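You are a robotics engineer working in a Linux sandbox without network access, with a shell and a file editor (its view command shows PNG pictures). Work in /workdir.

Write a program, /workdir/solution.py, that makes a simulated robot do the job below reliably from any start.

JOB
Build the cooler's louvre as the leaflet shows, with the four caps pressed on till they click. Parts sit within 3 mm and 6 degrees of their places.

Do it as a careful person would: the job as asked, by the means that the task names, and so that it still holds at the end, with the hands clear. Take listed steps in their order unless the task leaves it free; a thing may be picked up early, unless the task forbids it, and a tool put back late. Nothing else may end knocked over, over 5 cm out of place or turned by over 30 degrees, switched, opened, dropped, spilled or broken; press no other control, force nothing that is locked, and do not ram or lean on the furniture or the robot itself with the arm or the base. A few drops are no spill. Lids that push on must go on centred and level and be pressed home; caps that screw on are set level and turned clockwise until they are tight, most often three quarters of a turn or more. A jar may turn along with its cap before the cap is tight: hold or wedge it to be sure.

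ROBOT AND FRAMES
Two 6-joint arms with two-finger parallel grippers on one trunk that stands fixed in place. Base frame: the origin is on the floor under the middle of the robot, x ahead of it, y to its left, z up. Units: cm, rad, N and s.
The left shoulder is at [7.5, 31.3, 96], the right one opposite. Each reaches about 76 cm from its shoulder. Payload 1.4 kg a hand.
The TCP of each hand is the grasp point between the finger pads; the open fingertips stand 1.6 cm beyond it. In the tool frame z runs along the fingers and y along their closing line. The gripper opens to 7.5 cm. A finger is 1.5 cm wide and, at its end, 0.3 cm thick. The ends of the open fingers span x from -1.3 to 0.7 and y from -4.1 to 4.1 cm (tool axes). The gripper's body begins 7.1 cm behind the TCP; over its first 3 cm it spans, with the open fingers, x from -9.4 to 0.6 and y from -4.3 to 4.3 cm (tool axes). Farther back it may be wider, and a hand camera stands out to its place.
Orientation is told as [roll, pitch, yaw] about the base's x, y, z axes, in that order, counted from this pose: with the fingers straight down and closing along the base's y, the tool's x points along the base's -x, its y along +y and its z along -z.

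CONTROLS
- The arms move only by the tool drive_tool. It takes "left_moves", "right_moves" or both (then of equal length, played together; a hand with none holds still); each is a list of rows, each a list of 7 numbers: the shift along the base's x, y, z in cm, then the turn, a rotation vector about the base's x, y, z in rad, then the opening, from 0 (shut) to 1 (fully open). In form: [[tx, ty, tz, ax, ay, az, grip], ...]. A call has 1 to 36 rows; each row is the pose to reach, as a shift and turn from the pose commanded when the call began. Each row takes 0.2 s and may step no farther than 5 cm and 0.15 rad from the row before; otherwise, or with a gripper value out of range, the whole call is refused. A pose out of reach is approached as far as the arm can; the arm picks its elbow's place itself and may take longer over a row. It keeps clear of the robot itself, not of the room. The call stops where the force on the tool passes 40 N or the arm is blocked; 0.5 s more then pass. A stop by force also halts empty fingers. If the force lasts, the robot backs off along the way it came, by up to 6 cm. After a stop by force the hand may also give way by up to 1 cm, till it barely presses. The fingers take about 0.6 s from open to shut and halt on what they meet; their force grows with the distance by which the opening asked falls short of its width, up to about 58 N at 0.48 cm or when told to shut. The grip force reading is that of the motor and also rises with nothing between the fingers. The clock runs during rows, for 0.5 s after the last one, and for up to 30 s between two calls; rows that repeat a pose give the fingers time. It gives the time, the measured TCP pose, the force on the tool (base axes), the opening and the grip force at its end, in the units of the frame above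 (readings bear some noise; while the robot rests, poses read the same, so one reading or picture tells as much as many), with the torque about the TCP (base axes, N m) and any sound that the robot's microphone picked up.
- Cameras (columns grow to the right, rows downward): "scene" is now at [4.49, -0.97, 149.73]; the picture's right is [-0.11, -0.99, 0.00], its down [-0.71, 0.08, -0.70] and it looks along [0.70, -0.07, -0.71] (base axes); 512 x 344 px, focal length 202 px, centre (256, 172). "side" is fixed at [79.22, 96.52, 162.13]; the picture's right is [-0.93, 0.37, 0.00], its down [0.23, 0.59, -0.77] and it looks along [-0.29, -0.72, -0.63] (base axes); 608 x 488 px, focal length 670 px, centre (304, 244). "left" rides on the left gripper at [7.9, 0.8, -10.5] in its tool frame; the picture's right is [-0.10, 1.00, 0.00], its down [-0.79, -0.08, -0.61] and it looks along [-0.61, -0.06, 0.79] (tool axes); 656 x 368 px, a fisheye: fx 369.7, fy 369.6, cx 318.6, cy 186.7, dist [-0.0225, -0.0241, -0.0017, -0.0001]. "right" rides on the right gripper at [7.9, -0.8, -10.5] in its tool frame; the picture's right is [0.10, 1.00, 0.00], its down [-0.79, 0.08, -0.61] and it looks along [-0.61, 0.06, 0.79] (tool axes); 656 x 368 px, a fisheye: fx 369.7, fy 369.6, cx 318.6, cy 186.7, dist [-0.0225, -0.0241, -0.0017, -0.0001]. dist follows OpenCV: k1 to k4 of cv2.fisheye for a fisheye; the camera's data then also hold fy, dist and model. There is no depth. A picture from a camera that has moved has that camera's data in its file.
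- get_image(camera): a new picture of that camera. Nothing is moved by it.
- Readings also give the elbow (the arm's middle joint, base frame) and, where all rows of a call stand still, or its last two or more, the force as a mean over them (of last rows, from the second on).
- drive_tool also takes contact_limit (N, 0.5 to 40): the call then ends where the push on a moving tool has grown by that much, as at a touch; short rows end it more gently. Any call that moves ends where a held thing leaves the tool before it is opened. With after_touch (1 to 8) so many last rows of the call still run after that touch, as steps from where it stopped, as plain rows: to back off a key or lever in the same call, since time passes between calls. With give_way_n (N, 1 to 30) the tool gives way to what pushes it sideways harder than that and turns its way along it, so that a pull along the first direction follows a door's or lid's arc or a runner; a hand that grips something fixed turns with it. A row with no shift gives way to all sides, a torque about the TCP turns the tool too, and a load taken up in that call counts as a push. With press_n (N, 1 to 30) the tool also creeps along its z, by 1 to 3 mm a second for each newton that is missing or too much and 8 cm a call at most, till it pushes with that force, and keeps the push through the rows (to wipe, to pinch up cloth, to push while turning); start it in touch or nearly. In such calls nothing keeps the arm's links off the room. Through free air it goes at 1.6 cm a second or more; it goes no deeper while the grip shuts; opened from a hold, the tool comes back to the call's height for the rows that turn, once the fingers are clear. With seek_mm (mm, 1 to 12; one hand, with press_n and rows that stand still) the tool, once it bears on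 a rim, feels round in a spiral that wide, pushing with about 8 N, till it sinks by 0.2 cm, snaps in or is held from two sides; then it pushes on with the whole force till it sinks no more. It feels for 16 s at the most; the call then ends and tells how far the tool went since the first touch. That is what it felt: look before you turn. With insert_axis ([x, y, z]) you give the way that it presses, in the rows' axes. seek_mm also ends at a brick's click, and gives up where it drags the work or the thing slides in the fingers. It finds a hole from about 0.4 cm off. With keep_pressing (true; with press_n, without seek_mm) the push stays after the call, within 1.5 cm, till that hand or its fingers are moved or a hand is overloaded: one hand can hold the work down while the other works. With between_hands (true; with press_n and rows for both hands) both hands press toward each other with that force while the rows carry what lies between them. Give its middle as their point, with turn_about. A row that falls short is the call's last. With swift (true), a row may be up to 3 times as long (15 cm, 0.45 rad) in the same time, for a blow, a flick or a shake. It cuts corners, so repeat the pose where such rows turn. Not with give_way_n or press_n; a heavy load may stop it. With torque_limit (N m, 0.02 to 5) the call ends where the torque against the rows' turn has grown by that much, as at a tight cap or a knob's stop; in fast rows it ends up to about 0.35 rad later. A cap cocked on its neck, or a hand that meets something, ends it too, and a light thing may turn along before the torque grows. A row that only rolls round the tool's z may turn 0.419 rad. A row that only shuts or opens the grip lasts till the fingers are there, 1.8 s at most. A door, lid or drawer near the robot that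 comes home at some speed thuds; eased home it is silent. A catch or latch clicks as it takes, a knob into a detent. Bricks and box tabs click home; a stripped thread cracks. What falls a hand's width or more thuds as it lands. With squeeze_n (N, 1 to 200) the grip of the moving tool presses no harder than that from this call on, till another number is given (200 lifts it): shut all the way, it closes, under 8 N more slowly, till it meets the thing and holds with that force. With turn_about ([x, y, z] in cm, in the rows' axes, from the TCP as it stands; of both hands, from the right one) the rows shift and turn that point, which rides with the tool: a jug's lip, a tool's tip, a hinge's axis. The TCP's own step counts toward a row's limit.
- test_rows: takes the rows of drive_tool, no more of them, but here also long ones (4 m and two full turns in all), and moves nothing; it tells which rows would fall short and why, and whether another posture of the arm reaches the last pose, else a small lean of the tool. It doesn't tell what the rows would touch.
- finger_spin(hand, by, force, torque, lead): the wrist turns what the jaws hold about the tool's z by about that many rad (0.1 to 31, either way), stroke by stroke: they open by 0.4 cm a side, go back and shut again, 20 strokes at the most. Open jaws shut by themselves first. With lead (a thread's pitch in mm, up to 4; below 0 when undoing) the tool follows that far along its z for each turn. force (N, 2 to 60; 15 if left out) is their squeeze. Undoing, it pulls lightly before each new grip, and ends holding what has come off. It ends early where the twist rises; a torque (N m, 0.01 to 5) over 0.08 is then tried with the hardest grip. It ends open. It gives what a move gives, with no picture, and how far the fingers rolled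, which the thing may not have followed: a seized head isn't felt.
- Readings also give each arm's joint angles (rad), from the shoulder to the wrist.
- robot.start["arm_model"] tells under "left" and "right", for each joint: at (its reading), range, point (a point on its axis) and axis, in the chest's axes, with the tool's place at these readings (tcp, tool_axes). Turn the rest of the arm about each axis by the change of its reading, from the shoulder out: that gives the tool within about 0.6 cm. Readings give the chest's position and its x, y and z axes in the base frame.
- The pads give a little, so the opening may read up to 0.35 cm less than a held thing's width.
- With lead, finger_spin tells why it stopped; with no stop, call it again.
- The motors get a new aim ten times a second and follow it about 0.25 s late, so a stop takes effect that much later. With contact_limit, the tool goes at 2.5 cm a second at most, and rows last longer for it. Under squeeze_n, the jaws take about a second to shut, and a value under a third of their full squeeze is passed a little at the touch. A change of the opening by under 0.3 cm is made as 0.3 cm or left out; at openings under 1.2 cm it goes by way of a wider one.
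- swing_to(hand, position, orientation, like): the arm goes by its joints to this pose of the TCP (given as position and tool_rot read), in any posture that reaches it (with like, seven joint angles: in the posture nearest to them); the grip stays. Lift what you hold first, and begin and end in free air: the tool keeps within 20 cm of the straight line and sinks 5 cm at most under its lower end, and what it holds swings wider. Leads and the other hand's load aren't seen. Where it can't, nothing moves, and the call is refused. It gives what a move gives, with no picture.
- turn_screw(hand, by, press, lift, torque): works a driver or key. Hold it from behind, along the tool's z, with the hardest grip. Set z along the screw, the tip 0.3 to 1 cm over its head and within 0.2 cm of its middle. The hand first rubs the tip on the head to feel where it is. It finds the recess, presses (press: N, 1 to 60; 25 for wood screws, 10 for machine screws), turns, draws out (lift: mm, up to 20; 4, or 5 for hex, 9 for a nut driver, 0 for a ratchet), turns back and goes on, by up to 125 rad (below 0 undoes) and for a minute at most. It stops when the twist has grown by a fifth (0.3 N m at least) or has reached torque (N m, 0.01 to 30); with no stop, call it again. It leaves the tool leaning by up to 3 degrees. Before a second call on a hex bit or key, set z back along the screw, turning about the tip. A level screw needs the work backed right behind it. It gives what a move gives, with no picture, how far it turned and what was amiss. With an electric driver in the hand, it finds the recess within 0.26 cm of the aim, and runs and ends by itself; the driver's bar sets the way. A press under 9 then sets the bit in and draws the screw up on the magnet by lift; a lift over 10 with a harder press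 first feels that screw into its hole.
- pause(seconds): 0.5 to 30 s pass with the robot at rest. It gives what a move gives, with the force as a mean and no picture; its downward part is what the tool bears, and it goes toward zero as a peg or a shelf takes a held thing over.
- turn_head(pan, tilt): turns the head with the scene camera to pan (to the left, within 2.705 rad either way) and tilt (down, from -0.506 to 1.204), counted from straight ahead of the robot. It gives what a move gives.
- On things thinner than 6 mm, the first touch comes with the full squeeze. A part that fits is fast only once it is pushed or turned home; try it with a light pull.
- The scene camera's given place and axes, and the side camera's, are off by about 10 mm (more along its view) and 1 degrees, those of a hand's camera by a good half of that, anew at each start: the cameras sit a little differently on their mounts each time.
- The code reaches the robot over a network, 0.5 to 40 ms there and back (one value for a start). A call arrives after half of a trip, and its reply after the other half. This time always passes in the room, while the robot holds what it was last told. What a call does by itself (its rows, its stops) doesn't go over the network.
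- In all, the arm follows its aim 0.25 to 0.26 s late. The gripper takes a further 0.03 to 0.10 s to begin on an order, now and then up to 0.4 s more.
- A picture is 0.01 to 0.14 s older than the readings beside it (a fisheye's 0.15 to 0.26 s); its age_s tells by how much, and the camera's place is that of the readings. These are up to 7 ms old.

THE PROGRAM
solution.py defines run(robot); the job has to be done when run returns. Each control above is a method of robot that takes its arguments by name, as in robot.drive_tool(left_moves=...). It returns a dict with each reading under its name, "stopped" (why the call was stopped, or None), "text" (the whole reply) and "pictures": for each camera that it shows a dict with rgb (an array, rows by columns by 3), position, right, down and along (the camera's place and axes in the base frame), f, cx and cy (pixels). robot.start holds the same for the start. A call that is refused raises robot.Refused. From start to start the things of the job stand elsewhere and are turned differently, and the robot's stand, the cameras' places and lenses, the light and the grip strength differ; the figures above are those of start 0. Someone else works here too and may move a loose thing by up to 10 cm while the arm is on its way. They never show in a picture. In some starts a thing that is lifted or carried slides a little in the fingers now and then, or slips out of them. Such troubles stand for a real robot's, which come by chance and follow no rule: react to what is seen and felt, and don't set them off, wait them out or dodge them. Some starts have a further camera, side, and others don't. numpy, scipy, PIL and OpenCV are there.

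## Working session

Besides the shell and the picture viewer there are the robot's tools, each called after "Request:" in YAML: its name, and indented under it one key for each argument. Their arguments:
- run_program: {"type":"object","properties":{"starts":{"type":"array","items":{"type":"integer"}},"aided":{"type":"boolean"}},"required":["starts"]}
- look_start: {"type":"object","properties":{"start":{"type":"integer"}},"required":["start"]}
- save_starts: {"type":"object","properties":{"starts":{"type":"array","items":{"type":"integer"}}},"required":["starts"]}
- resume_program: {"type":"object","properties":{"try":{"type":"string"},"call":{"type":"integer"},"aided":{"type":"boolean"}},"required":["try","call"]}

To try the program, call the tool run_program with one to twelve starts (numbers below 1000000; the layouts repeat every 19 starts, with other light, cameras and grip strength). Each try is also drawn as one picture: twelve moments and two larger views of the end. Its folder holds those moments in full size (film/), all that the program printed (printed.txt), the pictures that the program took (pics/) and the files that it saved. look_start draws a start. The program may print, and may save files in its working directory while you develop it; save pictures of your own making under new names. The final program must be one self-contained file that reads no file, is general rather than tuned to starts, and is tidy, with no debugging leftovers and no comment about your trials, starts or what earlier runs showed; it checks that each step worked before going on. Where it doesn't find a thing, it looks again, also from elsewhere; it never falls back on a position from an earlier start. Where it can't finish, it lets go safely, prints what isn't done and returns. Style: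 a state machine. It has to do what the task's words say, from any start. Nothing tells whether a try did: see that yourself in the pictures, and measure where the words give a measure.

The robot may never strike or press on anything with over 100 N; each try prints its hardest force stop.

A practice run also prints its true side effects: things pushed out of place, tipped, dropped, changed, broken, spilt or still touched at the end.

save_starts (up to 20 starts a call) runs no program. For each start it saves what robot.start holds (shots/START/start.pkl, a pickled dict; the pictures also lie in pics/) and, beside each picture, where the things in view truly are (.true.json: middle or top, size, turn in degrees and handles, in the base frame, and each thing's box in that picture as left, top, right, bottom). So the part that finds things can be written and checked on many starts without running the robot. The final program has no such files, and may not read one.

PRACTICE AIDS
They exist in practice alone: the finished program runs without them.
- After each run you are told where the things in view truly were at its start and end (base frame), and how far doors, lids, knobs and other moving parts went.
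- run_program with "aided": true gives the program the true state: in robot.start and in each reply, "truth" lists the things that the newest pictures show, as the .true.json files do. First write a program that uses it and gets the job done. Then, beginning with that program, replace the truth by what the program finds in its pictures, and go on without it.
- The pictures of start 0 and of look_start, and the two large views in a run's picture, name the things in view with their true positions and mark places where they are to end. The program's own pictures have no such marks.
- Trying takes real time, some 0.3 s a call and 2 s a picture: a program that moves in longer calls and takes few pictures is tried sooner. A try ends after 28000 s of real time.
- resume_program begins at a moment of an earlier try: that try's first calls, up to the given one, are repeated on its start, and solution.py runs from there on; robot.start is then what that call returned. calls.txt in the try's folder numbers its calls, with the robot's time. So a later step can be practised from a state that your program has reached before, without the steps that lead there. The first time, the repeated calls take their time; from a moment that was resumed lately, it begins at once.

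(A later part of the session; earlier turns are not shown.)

View /tmp/m.png

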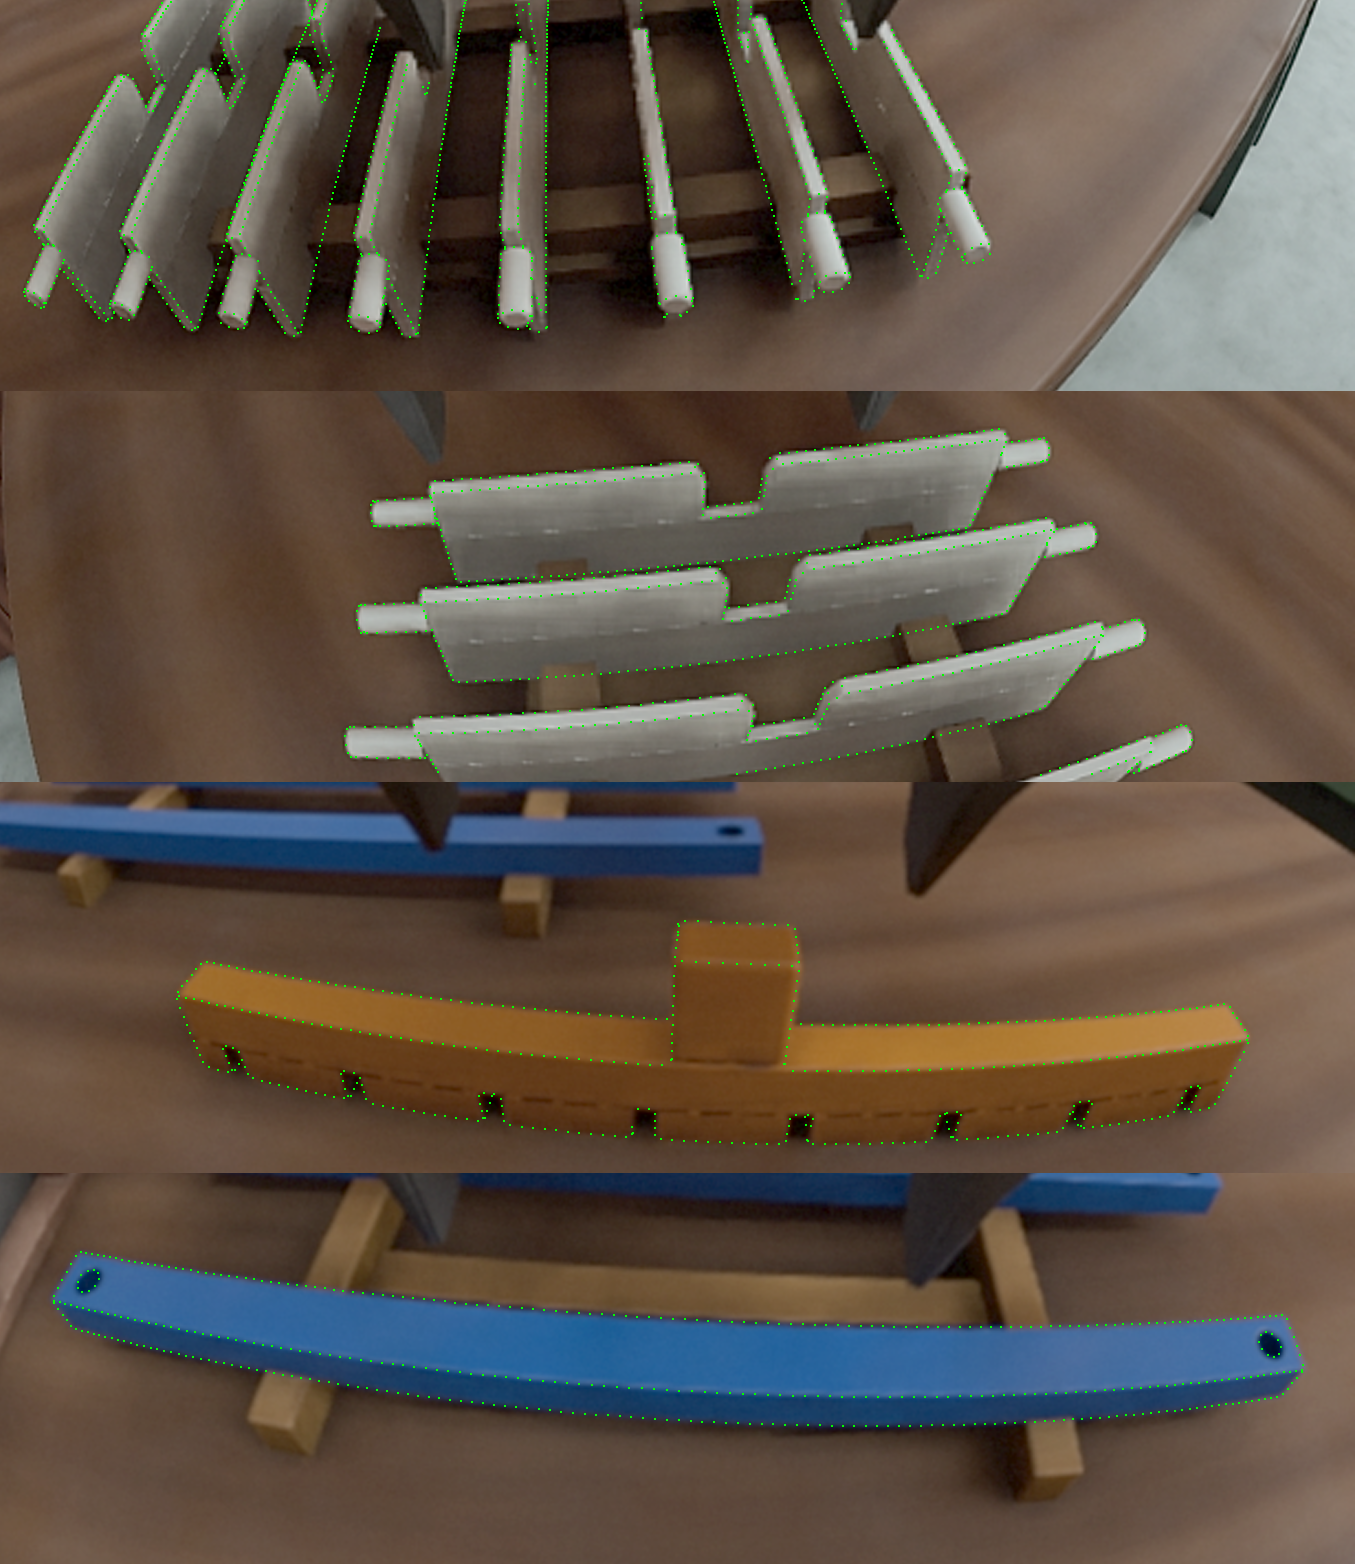

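```bash
cd /workdir; ls; ls src dev runs; cat src/a_geom.py src/b_shape.py
```

```text
dev
pics
runs
shots
solution.py
src
start0
summ.py
dev:
core.py
crop.py
data.py
explib.py
finger.pkl
fingerfit.py
geo.py
kin0.py
mont.py
t1.py
t2.py
t3.py

runs:
002_start3
003_start3
004_start3
005_start0
005_start1
005_start2
005_start3
005_start4
005_start5
005_start6
005_start7
005_start8
005_start9
006_start10
006_start11
006_start12
006_start13
006_start14
006_start15
006_start16
006_start17
006_start18

src:
a_geom.py
b_shape.py
c_view.py
d_fit.py
import cv2
import numpy as np
from scipy import ndimage
from scipy.spatial import ConvexHull, cKDTree
from scipy.spatial.transform import Rotation

# ---------------------------------------------------------------- rigid poses

EX, EY, EZ = np.eye(3)
DOWN = np.diag([-1.0, 1.0, -1.0])      # the tool's axes at roll = pitch = yaw = 0
DEG = np.pi / 180


def unit(v):
    return v / np.maximum(np.linalg.norm(v, axis=-1, keepdims=True), 1e-12)


def turn(vector):
    return cv2.Rodrigues(np.array(vector, float))[0]


def turn_of(rot):
    return Rotation.from_matrix(rot).as_rotvec()


def pose(position=(0, 0, 0), rot=None):
    T = np.eye(4)
    T[:3, 3] = position
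    if rot is not None:
        T[:3, :3] = rot
    return T


def level(position, yaw=0.0):
    return pose(position, turn(EZ * yaw))


def inv(T):
    return pose(-T[:3, :3].T @ T[:3, 3], T[:3, :3].T)


def apply(T, points):
    return np.asarray(points, float) @ T[:3, :3].T + T[:3, 3]


def nudge(step):
    """The pose for six numbers: a shift and a rotation vector."""
    return pose(step[:3], turn(step[3:]))


def step_of(T):
    return np.r_[T[:3, 3], turn_of(T[:3, :3])]


def shifted(T, shift):
    return pose(T[:3, 3] + shift, T[:3, :3])


def yaw_of(T):
    return np.arctan2(T[1, 0], T[0, 0])


def wrap(angle, period=2 * np.pi):
    return (angle + period / 2) % period - period / 2


def grid(*axes):
    return np.stack(np.meshgrid(*axes, indexing="ij"), -1).reshape(-1, len(axes))


def span(half, step):
    n = int(round(half / step))
    return np.arange(-n, n + 1) * step


# ---------------------------------------------------------------- solid models

def box(low, high):
    return grid(*zip(low, high))


def prism(outline, axis, low, high):
    return np.array([np.insert(np.array(p, float), axis, c) for p in outline for c in (low, high)])


class Shape:
    """A union of convex blocks (corner lists) and rods (end, end, radius), with its edges."""

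    def __init__(self, blocks, rods=(), rings=(), pitch=0.2):
        self.rods = [(np.array(a, float), np.array(b, float), r) for a, b, r in rods]
        self.pitch = pitch
        angles = np.arange(10) * np.pi / 5
        round_blocks = [np.vstack([self._circle(end, b - a, r, angles)[0] for end in (a, b)])
                        for a, b, r in self.rods]
        self.blocks = [np.array(b, float) for b in blocks] + round_blocks
        planes = [np.unique(ConvexHull(b).equations.round(5), axis=0) for b in self.blocks]
        self.planes = np.vstack(planes).astype(np.float32)
        self.firsts = np.cumsum([0] + [len(p) for p in planes[:-1]])
        self.corners = np.vstack(self.blocks)
        points, tangents = [np.zeros((0, 3))], [np.zeros((0, 3))]
        for corners, faces in zip(self.blocks[:len(blocks)], planes):
            on = np.abs(corners @ faces[:, :3].T + faces[:, 3]) < 1e-3
            for i, j in zip(*np.nonzero(np.triu(on.astype(int) @ on.T >= 2, 1))):
                line, way = self._line(corners[i], corners[j])
                n1, n2 = faces[on[i] & on[j], :3][:2]
                if n1 @ n2 < 0.95:
                    keep = self._is_crease(line, way[0], n1, n2)
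                    points.append(line[keep])
                    tangents.append(way[keep])
        for centre, axis, r in list(rings) + [(e, b - a, r) for a, b, r in self.rods for e in (a, b)]:
            count = max(10, int(2 * np.pi * r / pitch))
            line, way = self._circle(centre, axis, r, np.arange(count) * 2 * np.pi / count)
            points.append(line)
            tangents.append(way)
        self.points, self.tangents = np.vstack(points), np.vstack(tangents)

    @staticmethod
    def _circle(centre, axis, radius, angles):
        axis = unit(np.array(axis, float))
        u = unit(np.cross(axis, np.eye(3)[np.argmin(np.abs(axis))]))
        out = np.outer(np.cos(angles), u) + np.outer(np.sin(angles), np.cross(axis, u))
        return centre + radius * out, np.cross(axis, out)

    def _line(self, a, b):
        count = max(1, int(np.linalg.norm(b - a) / self.pitch))
        part = (np.arange(count) + 0.5) / count
        return a + np.outer(part, b - a), np.tile(unit(b - a), (count, 1))

    def _is_crease(self, line, way, n1, n2):
        """False where a neighbouring block buries the edge or continues its face."""
        out = np.linalg.solve(np.array([n1, n2, way]), [[1, 1, -1], [1, -1, 1], [0, 0, 0]]).T
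        filled = sum((self.depth(line + 0.02 * o) < 0).astype(int) for o in out)
        return filled % 2 == 0

    def depth(self, points):
        """About the distance of points from the solid, negative inside."""
        return np.maximum.reduceat(points @ self.planes[:, :3].T + self.planes[:, 3], self.firsts, 1).min(1)

    def edges(self, eye):
        """Points and directions along all creases and the rods' outlines as seen from eye."""
        points, tangents = [self.points], [self.tangents]
        for a, b, r in self.rods:
            side = r * unit(np.cross(b - a, eye - a))
            for s in (side, -side):
                line, way = self._line(a + s, b + s)
                points.append(line)
                tangents.append(way)
        return np.vstack(points), np.vstack(tangents)

    def hides(self, eye, points, margin=-0.015):
        """Whether the solid, grown by margin, lies between eye and each point."""
        normals = self.planes[:, :3]
        room = (margin - self.planes[:, 3] - normals @ eye).astype(np.float32)
        rate = (points - eye).astype(np.float32) @ normals.T
        rate[np.abs(rate) < 1e-7] = 1e-7
        t = room / rate
        enter = np.maximum.reduceat(np.where(rate < 0, t, 0), self.firsts, 1)
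        leave = np.minimum.reduceat(np.where(rate > 0, t, 1), self.firsts, 1)
        return (np.maximum(enter, 0) < np.minimum(leave, 1)).any(1)
```

```bash
cd /workdir; cat src/c_view.py src/d_fit.py
```

```text
# ---------------------------------------------------------------- pictures

class Picture:
    """One fisheye picture of a hand camera; points are in the camera's axes."""

    def __init__(self, data):
        self.rgb = np.asarray(data["rgb"]).astype(np.float32)
        self.focal = np.array([data["f"], data["fy"]])
        self.centre = np.array([data["cx"], data["cy"]])
        self.dist = np.array(data["dist"])
        self.size = np.array(self.rgb.shape[1::-1])
        self.tone = np.log(cv2.GaussianBlur(self.rgb, (0, 0), 0.7) + 25)
        self._response = None

    def _bend(self, angle):
        return 1 + np.polyval(np.r_[self.dist[::-1], 0], angle * angle)

    def project(self, points):
        radius = np.maximum(np.hypot(points[..., 0], points[..., 1]), 1e-9)
        angle = np.arctan2(radius, points[..., 2])
        scale = angle * self._bend(np.minimum(angle, 1.3)) / radius
        return points[..., :2] * scale[..., None] * self.focal + self.centre

    def rays(self, pixels):
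        flat = (np.asarray(pixels, float) - self.centre) / self.focal
        bent = np.maximum(np.linalg.norm(flat, axis=-1), 1e-9)
        angle = bent
        for _ in range(6):
            angle = bent / self._bend(angle)
        return np.concatenate([flat * (np.sin(angle) / bent)[..., None], np.cos(angle)[..., None]], -1)

    def inside(self, pixels, border=3):
        return ((pixels > border) & (pixels < self.size - 1 - border)).all(-1)

    @staticmethod
    def sample(image, pixels):
        shape = pixels.shape[:-1]
        flat = pixels.reshape(len(pixels), -1, 2).astype(np.float32)
        values = cv2.remap(image, flat[..., 0], flat[..., 1], cv2.INTER_LINEAR, borderMode=cv2.BORDER_REPLICATE)
        return values.reshape(shape + image.shape[2:])

    def response(self):
        """For eight directions, how much each pixel looks like an edge across that direction."""
        if self._response is None:
            gx, gy = (cv2.Sobel(self.tone, cv2.CV_32F, *order, scale=0.125) for order in ((1, 0), (0, 1)))
            xx, xy, yy = ((a * b).mean(2) for a, b in ((gx, gx), (gx, gy), (gy, gy)))
            floor = 0.012 ** 2 + 3 * np.median(xx + yy)
            layers = []
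            for a in np.arange(8) * np.pi / 8:
                across = np.cos(a) ** 2 * xx + np.sin(2 * a) * xy + np.sin(a) ** 2 * yy
                layer = np.maximum(3 * across - 2 * (xx + yy), 0) / (xx + yy + floor)
                layers.append(layer.astype(np.float32))
            self._response = np.array(layers)
        return self._response

    def find_edges(self, pixels, normals, reach):
        """Along each normal, the offset in pixels of the likeliest edge, and a weight from 0 to 1."""
        steps = span(reach + 1.0, 0.5)
        lines = pixels[:, None] + steps[:, None] * normals[:, None]
        along = (normals[:, ::-1] * [1, -1])[:, None]
        profile = sum(self.sample(self.tone, lines + k * along) for k in (-1.2, 0, 1.2)) / 3
        slope = np.sqrt(((profile[:, 2:] - profile[:, :-2]) ** 2).mean(2))
        before, middle, after = slope[:, :-2], slope[:, 1:-1], slope[:, 2:]
        steps = steps[2:-2]
        strength = middle ** 2 / (middle ** 2 + 0.025 ** 2) * ((middle >= before) & (middle >= after))
        best = np.argmax(strength * np.sqrt(middle) * np.exp(-1.5 * (steps / reach) ** 2), 1)
        pick = np.arange(len(best)), best
        curve = np.minimum(before[pick] - 2 * middle[pick] + after[pick], -1e-9)
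        fine = np.clip(0.25 * (before[pick] - after[pick]) / curve, -0.25, 0.25)
        return steps[best] + fine, strength[pick]


# ---------------------------------------------------------------- fitting models to pictures

class Sight:
    """A shape at a pose in a picture's camera axes; one that is not used only hides the others."""

    def __init__(self, picture, shape, T, used=True, margin=-0.015):
        self.picture, self.shape, self.T, self.used, self.margin = picture, shape, T, used, margin

    def hides(self, points, margin=None):
        back = inv(self.T)
        return self.shape.hides(back[:3, 3], apply(back, points), self.margin if margin is None else margin)

    def outline(self, sights, most=700):
        """The visible edge points (shape's axes) and their normals in the picture."""
        picture = self.picture
        points, tangents = self.shape.edges(inv(self.T)[:3, 3])
        seen = apply(self.T, points)
        pixels = picture.project(seen)
        way = picture.project(apply(self.T, points + 0.05 * tangents)) - pixels
        size = 0.05 * picture.focal[0] / np.linalg.norm(seen, axis=1)
        index = np.nonzero((seen[:, 2] > 1) & picture.inside(pixels) & (np.linalg.norm(way, axis=1) > 0.15 * size))[0]
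        index = index[::max(1, len(index) // (4 * most))]
        for other in sorted(sights, key=lambda s: s is not self):
            if other.picture is picture and len(index):
                index = index[~other.hides(seen[index], -0.015 if other is self else None)]
        normals = unit(way[index, ::-1] * [1, -1])
        if len(index) > 1:
            i, j = cKDTree(pixels[index]).query_pairs(3.0, output_type="ndarray").T
            apart = np.abs(((pixels[index[i]] - pixels[index[j]]) * normals[i]).sum(1))
            twin = (np.abs((normals[i] * normals[j]).sum(1)) > 0.85) & (apart > 0.8) & (apart < 2.0)
            single = ~np.isin(np.arange(len(index)), np.r_[i[twin], j[twin]])
            if single.mean() > 0.3:
                index, normals = index[single], normals[single]
        keep = np.unique(np.linspace(0, len(index) - 1, min(most, len(index))).astype(int))
        return points[index[keep]], normals[keep]

    def pixels(self, points):
        return self.picture.project(apply(self.T, points))


def edge_scores(picture, pixels, normals, blur):
    """The mean edge response for each of many placings (rows) of the same edge points."""
    layers = picture.response()
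    if blur:
        layers = np.array([cv2.GaussianBlur(cv2.dilate(m, np.ones((3, 3))), (0, 0), blur) for m in layers])
    direction = np.round(np.arctan2(normals[:, 1], normals[:, 0]) * 8 / np.pi).astype(int) % 8
    u, v = np.moveaxis(np.clip(np.round(pixels), 0, picture.size - 1).astype(int), -1, 0)
    return np.where(picture.inside(pixels, 1), layers[direction, v, u], 0.2).mean(-1)


def search(scene, start, offsets, blur=1.0, most=160):
    """The edge score of scene(start + offset) for each offset, with the shifts taken as linear."""
    sights = scene(start)
    moved = [scene(start + 1e-3 * e) if offsets[:, k].any() else None for k, e in enumerate(np.eye(len(start)))]
    total, count = np.zeros(len(offsets)), 0
    for n, sight in enumerate(sights):
        points, normals = sight.outline(sights, most) if sight.used else ((), ())
        if len(points) < 4:
            continue
        seen = apply(sight.T, points)
        rates = np.array([(apply(m[n].T, points) - seen) / 1e-3 if m else 0 * seen for m in moved], np.float32)
        pixels = sight.picture.project(seen.astype(np.float32) + np.tensordot(offsets.astype(np.float32), rates, 1))
        total += len(points) * edge_scores(sight.picture, pixels, normals, blur)
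        count += len(points)
    return total / max(count, 1)


class Fit:
    """Adjusts the numbers x of scene(x) till its shapes lie on the edges of their pictures.

    Beforehand x is zero, give or take sigma. Afterwards `match` tells for each sight the share
    of its edge points that lie on an edge, and `count` how many there are."""

    def __init__(self, scene, sigma, start=None, reaches=(4, 3, 2, 2, 1.5)):
        sigma = np.asarray(sigma, float)
        x = np.zeros(len(sigma)) if start is None else np.array(start, float)
        outlines = None
        for stage, reach in enumerate(reaches):
            sights = scene(x)
            if stage % 2 == 0:
                outlines = {n: s.outline(sights) for n, s in enumerate(sights) if s.used}
            moved = [scene(x + 1e-4 * e) for e in np.eye(len(x))]
            self.match, self.count = np.zeros(len(sights)), np.zeros(len(sights), int)
            rows, misses, weights = [np.zeros((0, len(x)))], [[]], [[]]
            for n, (points, normals) in outlines.items():
                if len(points) < 4:
                    continue
                pixels = sights[n].pixels(points)
                miss, weight = sights[n].picture.find_edges(pixels, normals, max(reach, 2.0))
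                rates = [((m[n].pixels(points) - pixels) * normals).sum(1) / 1e-4 for m in moved]
                self.match[n], self.count[n] = np.mean(weight * (np.abs(miss) < 1.0)), len(points)
                rows.append(np.array(rates).T)
                misses.append(miss)
                weights.append(weight / (1 + len(points) / 40))
            rows, misses, weights = np.vstack(rows), np.hstack(misses), np.hstack(weights)
            step = np.zeros(len(x))
            for _ in range(5):
                trust = weights / (1 + ((misses - rows @ step) / (0.35 * reach)) ** 2) ** 2 / 0.4 ** 2
                self.information = rows.T @ (trust[:, None] * rows) + np.diag(sigma ** -2.0)
                step = np.linalg.solve(self.information, rows.T @ (trust * misses) - x / sigma ** 2)
            x = x + step
        self.x, self.sights = x, scene(x)
        self.covariance = np.linalg.inv(self.information)
        self.quality = self.match @ self.count / max(self.count.sum(), 1)
```

```bash
cd /workdir; cat dev/core.py dev/data.py dev/geo.py dev/explib.py dev/mont.py dev/fingerfit.py
```

```text
import glob,sys
_src=''.join(open(f).read() for f in sorted(glob.glob('/workdir/src/[a-z]_*.py')))
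open('/tmp/all_src.py','w').write(_src)
exec(compile(_src,'/tmp/all_src.py','exec'))
from data import *
from mont import tile
np.set_printoptions(precision=3,suppress=True,linewidth=200)
def campose(p): 
    R=np.array([p['right'],p['down'],p['along']]).T
    u,s,vt=np.linalg.svd(R)
    return pose(p['position'],u@vt)
def toolpose(r,side): return pose(r[side+'_position'],Rotation.from_euler('xyz',r[side+'_tool_rot']).as_matrix()@DOWN)
def draw(pic,sets,s=2,gamma=0.6,box=None):
    im=cv2.resize((255*(pic.rgb[...,::-1]/255)**gamma).astype(np.uint8),None,fx=s,fy=s,interpolation=cv2.INTER_CUBIC)
    cols=[(0,255,0),(0,0,255),(0,255,255),(255,0,255),(255,255,0),(255,128,0)]
    for k,uv in enumerate(sets):
        for u in uv:
            x,y=np.round((u+0.5)*s-0.5).astype(int)
            if 0<=x<im.shape[1] and 0<=y<im.shape[0]: im[y:y+(s>2)+1,x:x+(s>2)+1]=cols[k%6]
    im=im[::-1,::-1].copy()
    if box: im=im[int(box[1]*s):int(box[3]*s),int(box[0]*s):int(box[2]*s)]
    return im
import pickle,glob,json,cv2,numpy as np
def load(run):
    L=[e for e in pickle.load(open(f'{run}/log.pkl','rb')) if e[0]=='pic']
    F=[f for f in sorted(glob.glob(f'{run}/pics/*.png')) if not f.split('/')[-1].startswith('000')]
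    out=[]
    for e,f in zip(L,F):
        p=dict(e[5]['pictures'][e[1]]); p['rgb']=cv2.imread(f)[...,::-1].copy()
        out.append(dict(side=e[1],pic=p,read=e[6],truth=e[5].get('truth'),file=f,cmd=(e[2],e[3],e[4])))
    return out
def survey(s): return glob.glob(f'/workdir/runs/00[56]_start{s}')[0]
def truth(s):
    th={}
    for f in sorted(glob.glob(f'/workdir/shots/{s}/pics/*.true.json')):
        for t in json.load(open(f))['things']: th[(t['name'],tuple(t['centre']))]=t
    for e in pickle.load(open(f'{survey(s)}/log.pkl','rb')):
        for t in e[5].get('truth') or []: th[(t['name'],tuple(t['centre']))]=t
    names={}
    for (n,c),t in th.items(): names.setdefault(n,[]).append(t)
    return names
from core import *
import pickle
g,X=pickle.load(open('finger.pkl','rb'))
def mount(s,d): return inv(toolpose(d['read'],d['side']))@campose(d['pic'])@nudge(X[2*s+(d['side']=='right')])
def finger(sg):
    lo=[(0.68,0,1.6),(0.68,0.145,1.6),(-0.6,0,1.6),(-0.6,0.145,1.6),(0.68,0,-1.04),(0.68,0.62,-1.04),(-2.94,0,-1.04),(-2.94,0.62,-1.04),(-1.3,0,1.3)]
    up=[(0.68,0,-1.04),(0.68,0.62,-1.04),(-2.94,0,-1.04),(-2.94,0.62,-1.04),(0.68,2.32,-5.13),(-5.8,2.32,-5.13),(0.68,0,-6),(0.68,2.32,-6),(-6.4,0,-6),(-6.4,2.32,-6)]
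    return Shape([np.array(b)*[1,sg,1] for b in (lo,up)])
FING=[finger(1),finger(-1)]
BODY=Shape([box([-9,-6.2,-10],[0.75,6.2,-5.9])])
def hand(pic,M,w):
    B=inv(M)
    return [Sight(pic,FING[0],B@pose([0,w/2,0]),False,0.1),Sight(pic,FING[1],B@pose([0,-w/2,0]),False,0.1),Sight(pic,BODY,B,False,0.1)]
def frame(p):
    L,W,H=13.4,8.2,p['H'];wi=p['wi'];nw=p['nw']/2;nd=H-p['nd'];c=p['ch'];xs=(np.arange(8)-3.5)*p['pitch']
    L=p['L'];W=p['W']
    B=[];R=[]
    for s in(1,-1):
        a,b=sorted((s*wi,s*W))
        B.append(box([-L,a,0],[L,b,nd]))
        for x0,x1 in zip(np.r_[-L,xs+nw],np.r_[xs-nw,L]):
            o=[(x0,nd),(x1,nd)]+([(x1,H)] if x1==L else [(x1,H-p['chz']),(x1-c,H)])+([(x0,H)] if x0==-L else [(x0+c,H),(x0,H-p['chz'])])
            B.append(prism(o,1,a,b))
        a,b=sorted((s*p['ei'],s*L)); B.append(box([a,-wi,0],[b,wi,p['eh']]))
        for t in(1,-1): R.append(((t*p['px'],s*p['py'],H),(t*p['px'],s*p['py'],p['ph']),p['pr']))
    return Shape(B,R)
FP=dict(L=13.4,W=8.2,H=4.0,wi=6.8,nw=0.6,nd=0.8,ch=0.2,chz=0.2,pitch=2.8,ei=12.4,eh=3.6,px=12.2,py=7.5,ph=6.0,pr=0.22)
def locate(pic,M,w,shape,T0,sig=(1.5,1.5,1.5,.05,.05,.05),coarse=True,start=None):
    hs=hand(pic,M,w)
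    sc=lambda x:[Sight(pic,shape,T0@nudge(x))]+hs
    x=np.zeros(6) if start is None else start
    if coarse:
        for o,bl in((grid(span(2,.25),span(2,.25),span(1.5,.5),[0],[0],span(.06,.03)),2.5),(grid(span(.3,.1),span(.3,.1),span(.4,.2),span(.03,.03),span(.03,.03),span(.02,.01)),1)):
            x=x+o[np.argmax(search(sc,x,o,bl))]
    return Fit(sc,sig,x,reaches=(6,4,3,3,2,2,1.5) if coarse else (2,2,1.5))
def overlay(f,**k): return draw(f.sights[0].picture,[s.pixels(s.outline(f.sights,2000)[0]) for s in f.sights if s.used],**k)
def refine(make,P,obs,keys,rounds=3):
    """Gauss-Newton on shape parameters, poses free. obs: (pic,M,w,T)"""
    for rd in range(rounds):
        sh=make(P); alt={k:make({**P,k:P[k]+0.004}) for k in keys}
        Js=[];rs=[];ws=[];q=[]
        for n,(pic,M,w,T) in enumerate(obs):
            f=locate(pic,M,w,sh,T,coarse=False);T=f.sights[0].T;obs[n]=(pic,M,w,T);q.append(f.quality)
            s=f.sights[0];pts,nm=s.outline(f.sights,2000);u=s.pixels(pts);m,wt=pic.find_edges(u,nm,2.5)
            J=np.zeros((len(u),len(keys)+6*len(obs)));eye=inv(T)[:3,3]
            for i,k in enumerate(keys):
                ap,at=alt[k].edges(eye);d,j=cKDTree(ap).query(pts)
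                v=ap[j]-pts;v-=at[j]*(v*at[j]).sum(1)[:,None]
                v[np.linalg.norm(v,axis=1)>0.02]=0
                J[:,i]=((s.pixels(pts+v)-u)*nm).sum(1)/0.004
            for i in range(6): J[:,len(keys)+6*n+i]=((pic.project(apply(T@nudge(1e-4*np.eye(6)[i]),pts))-u)*nm).sum(1)/1e-4
            Js.append(J);rs.append(m);ws.append(wt)
        J=np.vstack(Js);r=np.hstack(rs);w=np.hstack(ws);st=np.zeros(J.shape[1])
        for it in range(5):
            ww=w/(1+((r-J@st)/1.2)**2)**2
            st=np.linalg.solve(J.T@(ww[:,None]*J)+np.eye(len(st))*10,J.T@(ww*r))
        for i,k in enumerate(keys): P[k]+=st[i]
    print({k:round(float(v),3) for k,v in P.items()},np.round(q,2))
    return P
def vane_blocks(p,x=0):
    t=p['t']/2;h=p['H'];n=p['nz'];a=p['nw']/2;c=p['ch'];b=p['b']
    B=[box([x-t,-b,0],[x+t,b,n])];R=[]
    for s in(1,-1):
        B.append(prism([(s*a,n),(s*b,n),(s*b,h),(s*(a+c),h),(s*a,h-c)],0,x-t,x+t))
        R.append(((x,s*b,p['pz']),(x,s*p['L'],p['pz']),p['pr']))
    return B,R
def vane(p): return Shape(*vane_blocks(p))
VP=dict(t=0.3,H=3.4,nz=2.0,nw=1.5,ch=0.2,b=6.6,pz=2.8,L=8.1,pr=0.25)
def vanes(p):
    B=[];R=[]
    for k in range(8):
        b,r=vane_blocks(p,(k-3.5)*2.8);B+=b;R+=r
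    return Shape(B,R)
def link(p):
    L,w,h,sd,sw=p['L'],p['w'],p['h'],p['sd'],p['sw']/2;xs=(np.arange(8)-3.5)*2.8
    B=[box([-L,-w,sd],[L,w,h]),box([-p['kl'],-p['kw'],h],[p['kl'],p['kw'],p['H']])]
    for x0,x1 in zip(np.r_[-L,xs+sw],np.r_[xs-sw,L]): B.append(box([x0,-w,0],[x1,w,sd]))
    return Shape(B)
LP=dict(L=10.8,w=0.6,h=2.0,sd=0.8,sw=0.44,kl=1.0,kw=0.58,H=4.2)
def strip(p): return Shape([box([-p['L'],-p['w'],0],[p['L'],p['w'],p['h']])],rings=[((s*p['hx'],0,p['h']),EZ,p['hr']) for s in(1,-1)])
SP=dict(L=13.0,w=0.7,h=1.0,hx=12.2,hr=0.36)
import numpy as np, pickle, time
from scipy.spatial.transform import Rotation as Rot
np.set_printoptions(precision=2,suppress=True,linewidth=200)
R0=np.diag([-1.,1.,-1.])
def rpy(r,p,y): return Rot.from_euler('xyz',[r,p,y]).as_matrix()@R0
def ori(yaw,tilt,roll=0): return rpy(np.radians(roll),-np.radians(tilt),np.radians(yaw))
LO=np.array([-2.583,-1.536,0.035,-1.536,0.035,-2.059]);HI=np.array([3.019,2.059,3.054,1.536,3.107,2.059])
FORE=np.hypot(24.5,6.0);BEND=np.arctan2(6.0,24.5)
def ik(side,p,R):
    s=1 if side=='left' else -1
    W=np.array(p)-R@[4.4,0,16.63]-[6,30*s,96]
    az=np.arctan2(W[1],W[0])
    ph,a,b=Rot.from_matrix(Rot.from_euler('z',-az).as_matrix()@R@R0).as_euler('YXZ')
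    r=np.hypot(W[0],W[1])-2+7.4*np.sin(ph); z=W[2]+7.4*np.cos(ph)
    d=np.hypot(r,z)
    c=np.clip((d*d-26.4**2-FORE**2)/(2*26.4*FORE),-1,1); e=np.arccos(c)
    q2=np.arctan2(r,z)-np.arctan2(FORE*np.sin(e),26.4+FORE*np.cos(e)); q4=e+BEND
    q=np.array([-s*az,q2,q4,ph-q2-q4+np.pi,np.pi/2+s*a,s*b])
    return q,26.4+FORE-d,min((q-LO).min(),(HI-q).min())
LOG=[]
def strip(r): return {k:(v if k!='pictures' else {c:{a:b for a,b in p.items() if a!='rgb'} for c,p in v.items()}) for k,v in r.items()}
class Arm:
    def __init__(s,robot,side):
        s.robot,s.side=robot,side
        s.last=robot.start
        s.p=np.array(robot.start[side+'_position'],float); s.R=rpy(*robot.start[side+'_tool_rot']); s.g=1.0
    def pos(s): return np.array(s.last[s.side+'_position'])
    def rot(s): return rpy(*s.last[s.side+'_tool_rot'])
    def go(s,p=None,R=None,g=None,step=3.0,hold=0,verbose=False,**kw):
        p=s.p if p is None else np.array(p,float); R=s.R if R is None else R; g=s.g if g is None else g
        d=p-s.p; rv=Rot.from_matrix(R@s.R.T).as_rotvec()
        n=int(max(1,np.ceil(np.linalg.norm(d)/step),np.ceil(np.linalg.norm(rv)/0.12)))
        for k in range(1,n+1):
            q,m,j=ik(s.side,s.p+d*k/n,Rot.from_rotvec(rv*k/n).as_matrix()@s.R)
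            if m<0.1 or j<0.01:
                print('UNREACHABLE',s.side,p,k,n,q,m,j); return None
        if n+hold>36:
            s.go(s.p+d/2,Rot.from_rotvec(rv/2).as_matrix()@s.R,g,step,**kw); return s.go(p,R,g,step,hold,verbose,**kw)
        rows=[[*(d*k/n),*(rv*k/n),g] for k in range(1,n+1)]; rows+= [rows[-1]]*hold
        rows=[[float(v) for v in r] for r in rows]
        r=s.robot.drive_tool(**{s.side+'_moves':rows},**kw)
        s.p,s.R,s.g,s.last=p,R,g,r
        LOG.append(('go',s.side,p,R,g,strip(r)))
        if r['stopped'] or 'reach' in r['text']:
            print('STOP',r['stopped'],[l for l in r['text'].split('\n') if 'reach' in l]); s.p,s.R=s.pos(),s.rot()
        if verbose: print(s.side,'cmd',p,'err',(s.pos()-p),'dq',(ik(s.side,s.pos(),s.rot())[0]-q)*1000,'F',r[s.side+'_wrist_force'],'w',r[s.side+'_width'])
        return r
    def pic(s,cam=None):
        r=s.robot.get_image(camera=cam or s.side)
        LOG.append(('pic',cam or s.side,s.p,s.R,s.g,strip(r),strip(s.last)))
        return r
    def shot(s,p,R,g=None):
        if s.go(p,R,g,hold=2): s.pic()
def dump():
    pickle.dump(LOG,open('log.pkl','wb'))
import sys,cv2,numpy as np
def mont(files,out,cols=2,scale=1.0,rot=True,gamma=0.7):
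    ims=[]
    for f in files:
        im=cv2.imread(f)
        im=(255*(im/255.)**gamma).astype(np.uint8)
        if rot and im.shape[0]==368: im=im[::-1,::-1].copy()
        im=cv2.resize(im,None,fx=scale,fy=scale,interpolation=cv2.INTER_CUBIC if scale>1 else cv2.INTER_AREA)
        cv2.putText(im,f.split('/')[-1][:-4],(5,15),0,0.5,(0,255,255),1)
        ims.append(im)
    tile(ims,out,cols)
def tile(ims,out,cols):
    h=max(i.shape[0] for i in ims); w=max(i.shape[1] for i in ims)
    ims=[cv2.copyMakeBorder(i,0,h-i.shape[0],0,w-i.shape[1],0) for i in ims]
    while len(ims)%cols: ims.append(np.zeros_like(ims[0]))
    cv2.imwrite(out,np.vstack([np.hstack(ims[r:r+cols]) for r in range(0,len(ims),cols)]))
if __name__=='__main__':
    mont(sys.argv[3:],'/tmp/m.png',int(sys.argv[1]),float(sys.argv[2]))
from core import *
import pickle
from scipy.optimize import least_squares
NOM={'right':nudge([7.868,-0.817,-10.442,-0.533,-0.484,1.416]),'left':nudge([7.985,0.69,-10.44,-0.497,-0.548,1.602])}
sets=[]
for s in range(19):
    st=pickle.load(open(f'../shots/{s}/start.pkl','rb')); D=load(survey(s))
    for side in ('left','right'):
        dd=[d for d in D if d['side']==side]
        nom=inv(toolpose(st,side))@campose(st['pictures'][side])
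        sets.append((s,side,nom,[(Picture(st['pictures'][side]),st[side+'_width']),(Picture(dd[0]['pic']),dd[0]['read'][side+'_width']),(Picture(dd[2]['pic']),dd[2]['read'][side+'_width'])]))
for side in ('left','right'): print(side,np.mean([step_of(x[2]) for x in sets if x[1]==side],0),np.std([step_of(x[2]) for x in sets if x[1]==side],0))
print([x[3][1][1] for x in sets][:8])
# params: xf, tipy, kink y,z, kink2 y,z, top y,z, inner top y, back1 x,y,z  back2 x,y
g0=np.array([0.6,0.12,0.68,-1.1,2.4,-4.9,2.4,-6.0,0.35,-0.9,0.0,1.6,-5.5,0.2])
def wires(g,w,sg):
    xf=g[0]
    tip=[xf,g[1],1.6];k1=[xf,g[2],g[3]];k2=[xf,g[4],g[5]];top=[xf,g[6],g[7]];it=[xf,g[8],g[7]];t0=[xf,0,1.6];t1=[xf,0,1.6]
    b1=[g[9],g[10],g[11]];b2=[g[12],g[13],-4.0]
    seg=[(tip,k1,0.12,0.92,16),(k1,k2,0.06,0.85,24),(k2,top,0.25,0.85,6),(tip,t0,0.3,0.7,2)]
    if w>3: seg+=[(b1,b2,0.15,0.95,24),(t0,it,0.3,0.7,0)]
    P=[];T=[];I=[]
    for k,(a,b,u0,u1,n) in enumerate(seg):
        a,b=np.array(a),np.array(b);u=np.linspace(u0,u1,n)
        P.append(a+np.outer(u,b-a));T.append(np.tile(unit(b-a),(n,1)));I+=[k]*n
    P=np.vstack(P)+[0,w/2,0];T=np.vstack(T)
    return P*[1,sg,1],T*[1,sg,1],np.array(I)
def allw(g,w):
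    a,b=wires(g,w,1),wires(g,w,-1); return [np.concatenate([x,y]) for x,y in zip(a,b)]
def pix(pic,T,g,w):
    P,Tn,I=allw(g,w); B=inv(T); u=pic.project(apply(B,P)); way=pic.project(apply(B,P+0.02*Tn))-u
    return u,unit(way[:,::-1]*[1,-1]),I
X=np.zeros((len(sets),6))
for k,(s,side,nom,pp) in enumerate(sets):
    for offs,bl in((grid(span(1.6,0.16),span(1.2,0.12),span(2.4,0.4)),2.5),(grid(span(0.3,0.05),span(0.2,0.04),span(0.6,0.15)),1.0)):
        sc=0
        for pic,w in pp[:2]:
            T=nom@nudge(X[k]);P,_,_=allw(g0,w);u,n,_=pix(pic,T,g0,w)
            sc=sc+edge_scores(pic,pic.project((apply(inv(T),P[::2])[None]-offs[:,None]).astype(np.float32)),n[::2],bl)
        X[k,:3]+=offs[np.argmax(sc)]
g=g0.copy()
sig=np.array([0.6,0.6,1.0,0.01,0.01,0.01])
for reach in (7,6,5,4,3,3,2,2,2):
    rows=[];rs=[];ws=[];ids=[]
    for k,(s,side,nom,pp) in enumerate(sets):
        for pic,w in pp:
            T=nom@nudge(X[k]);u,n,I=pix(pic,T,g,w);m,wt=pic.find_edges(u,n,reach)
            J=np.zeros((len(u),len(g)+6*len(sets)))
            for i in range(len(g)): J[:,i]=((pix(pic,T,g+1e-4*np.eye(len(g))[i],w)[0]-u)*n).sum(1)/1e-4
            for i in range(6): J[:,len(g)+6*k+i]=((pix(pic,nom@nudge(X[k]+1e-4*np.eye(6)[i]),g,w)[0]-u)*n).sum(1)/1e-4
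            rows.append(J);rs.append(m);ws.append(wt);ids.append(I)
    J=np.vstack(rows);r=np.hstack(rs);w=np.hstack(ws);ids=np.hstack(ids)
    pri=np.r_[np.ones(len(g))/0.5**2,np.tile(sig**-2,len(sets))];pri[10]=1e5;pri[11]=1e5;cur=np.r_[g-g0,X.ravel()]
    st=np.zeros(J.shape[1])
    for it in range(5):
        ww=w/(1+((r-J@st)/(0.4*reach))**2)**2/0.5**2/4
        st=np.linalg.solve(J.T@(ww[:,None]*J)+np.diag(pri),J.T@(ww*r)-pri*cur)
    g+=st[:len(g)];X+=st[len(g):].reshape(-1,6)
    print(reach,g,[round(float(np.median(np.abs(r[ids==i]))),2) for i in range(5)])
print(X.mean(0),X.std(0)); print(np.hstack([X[::2],X[1::2]])[:8])
pickle.dump((g,X),open('finger.pkl','wb'))
ims=[draw(sets[k][3][j][0],[pix(sets[k][3][j][0],sets[k][2]@nudge(X[k]),g,sets[k][3][j][1])[0]],s=3,box=(60,0,640,270))[::1,::1] for k,j in((3,0),(8,1))]
tile(ims,'/tmp/m.png',1)
```

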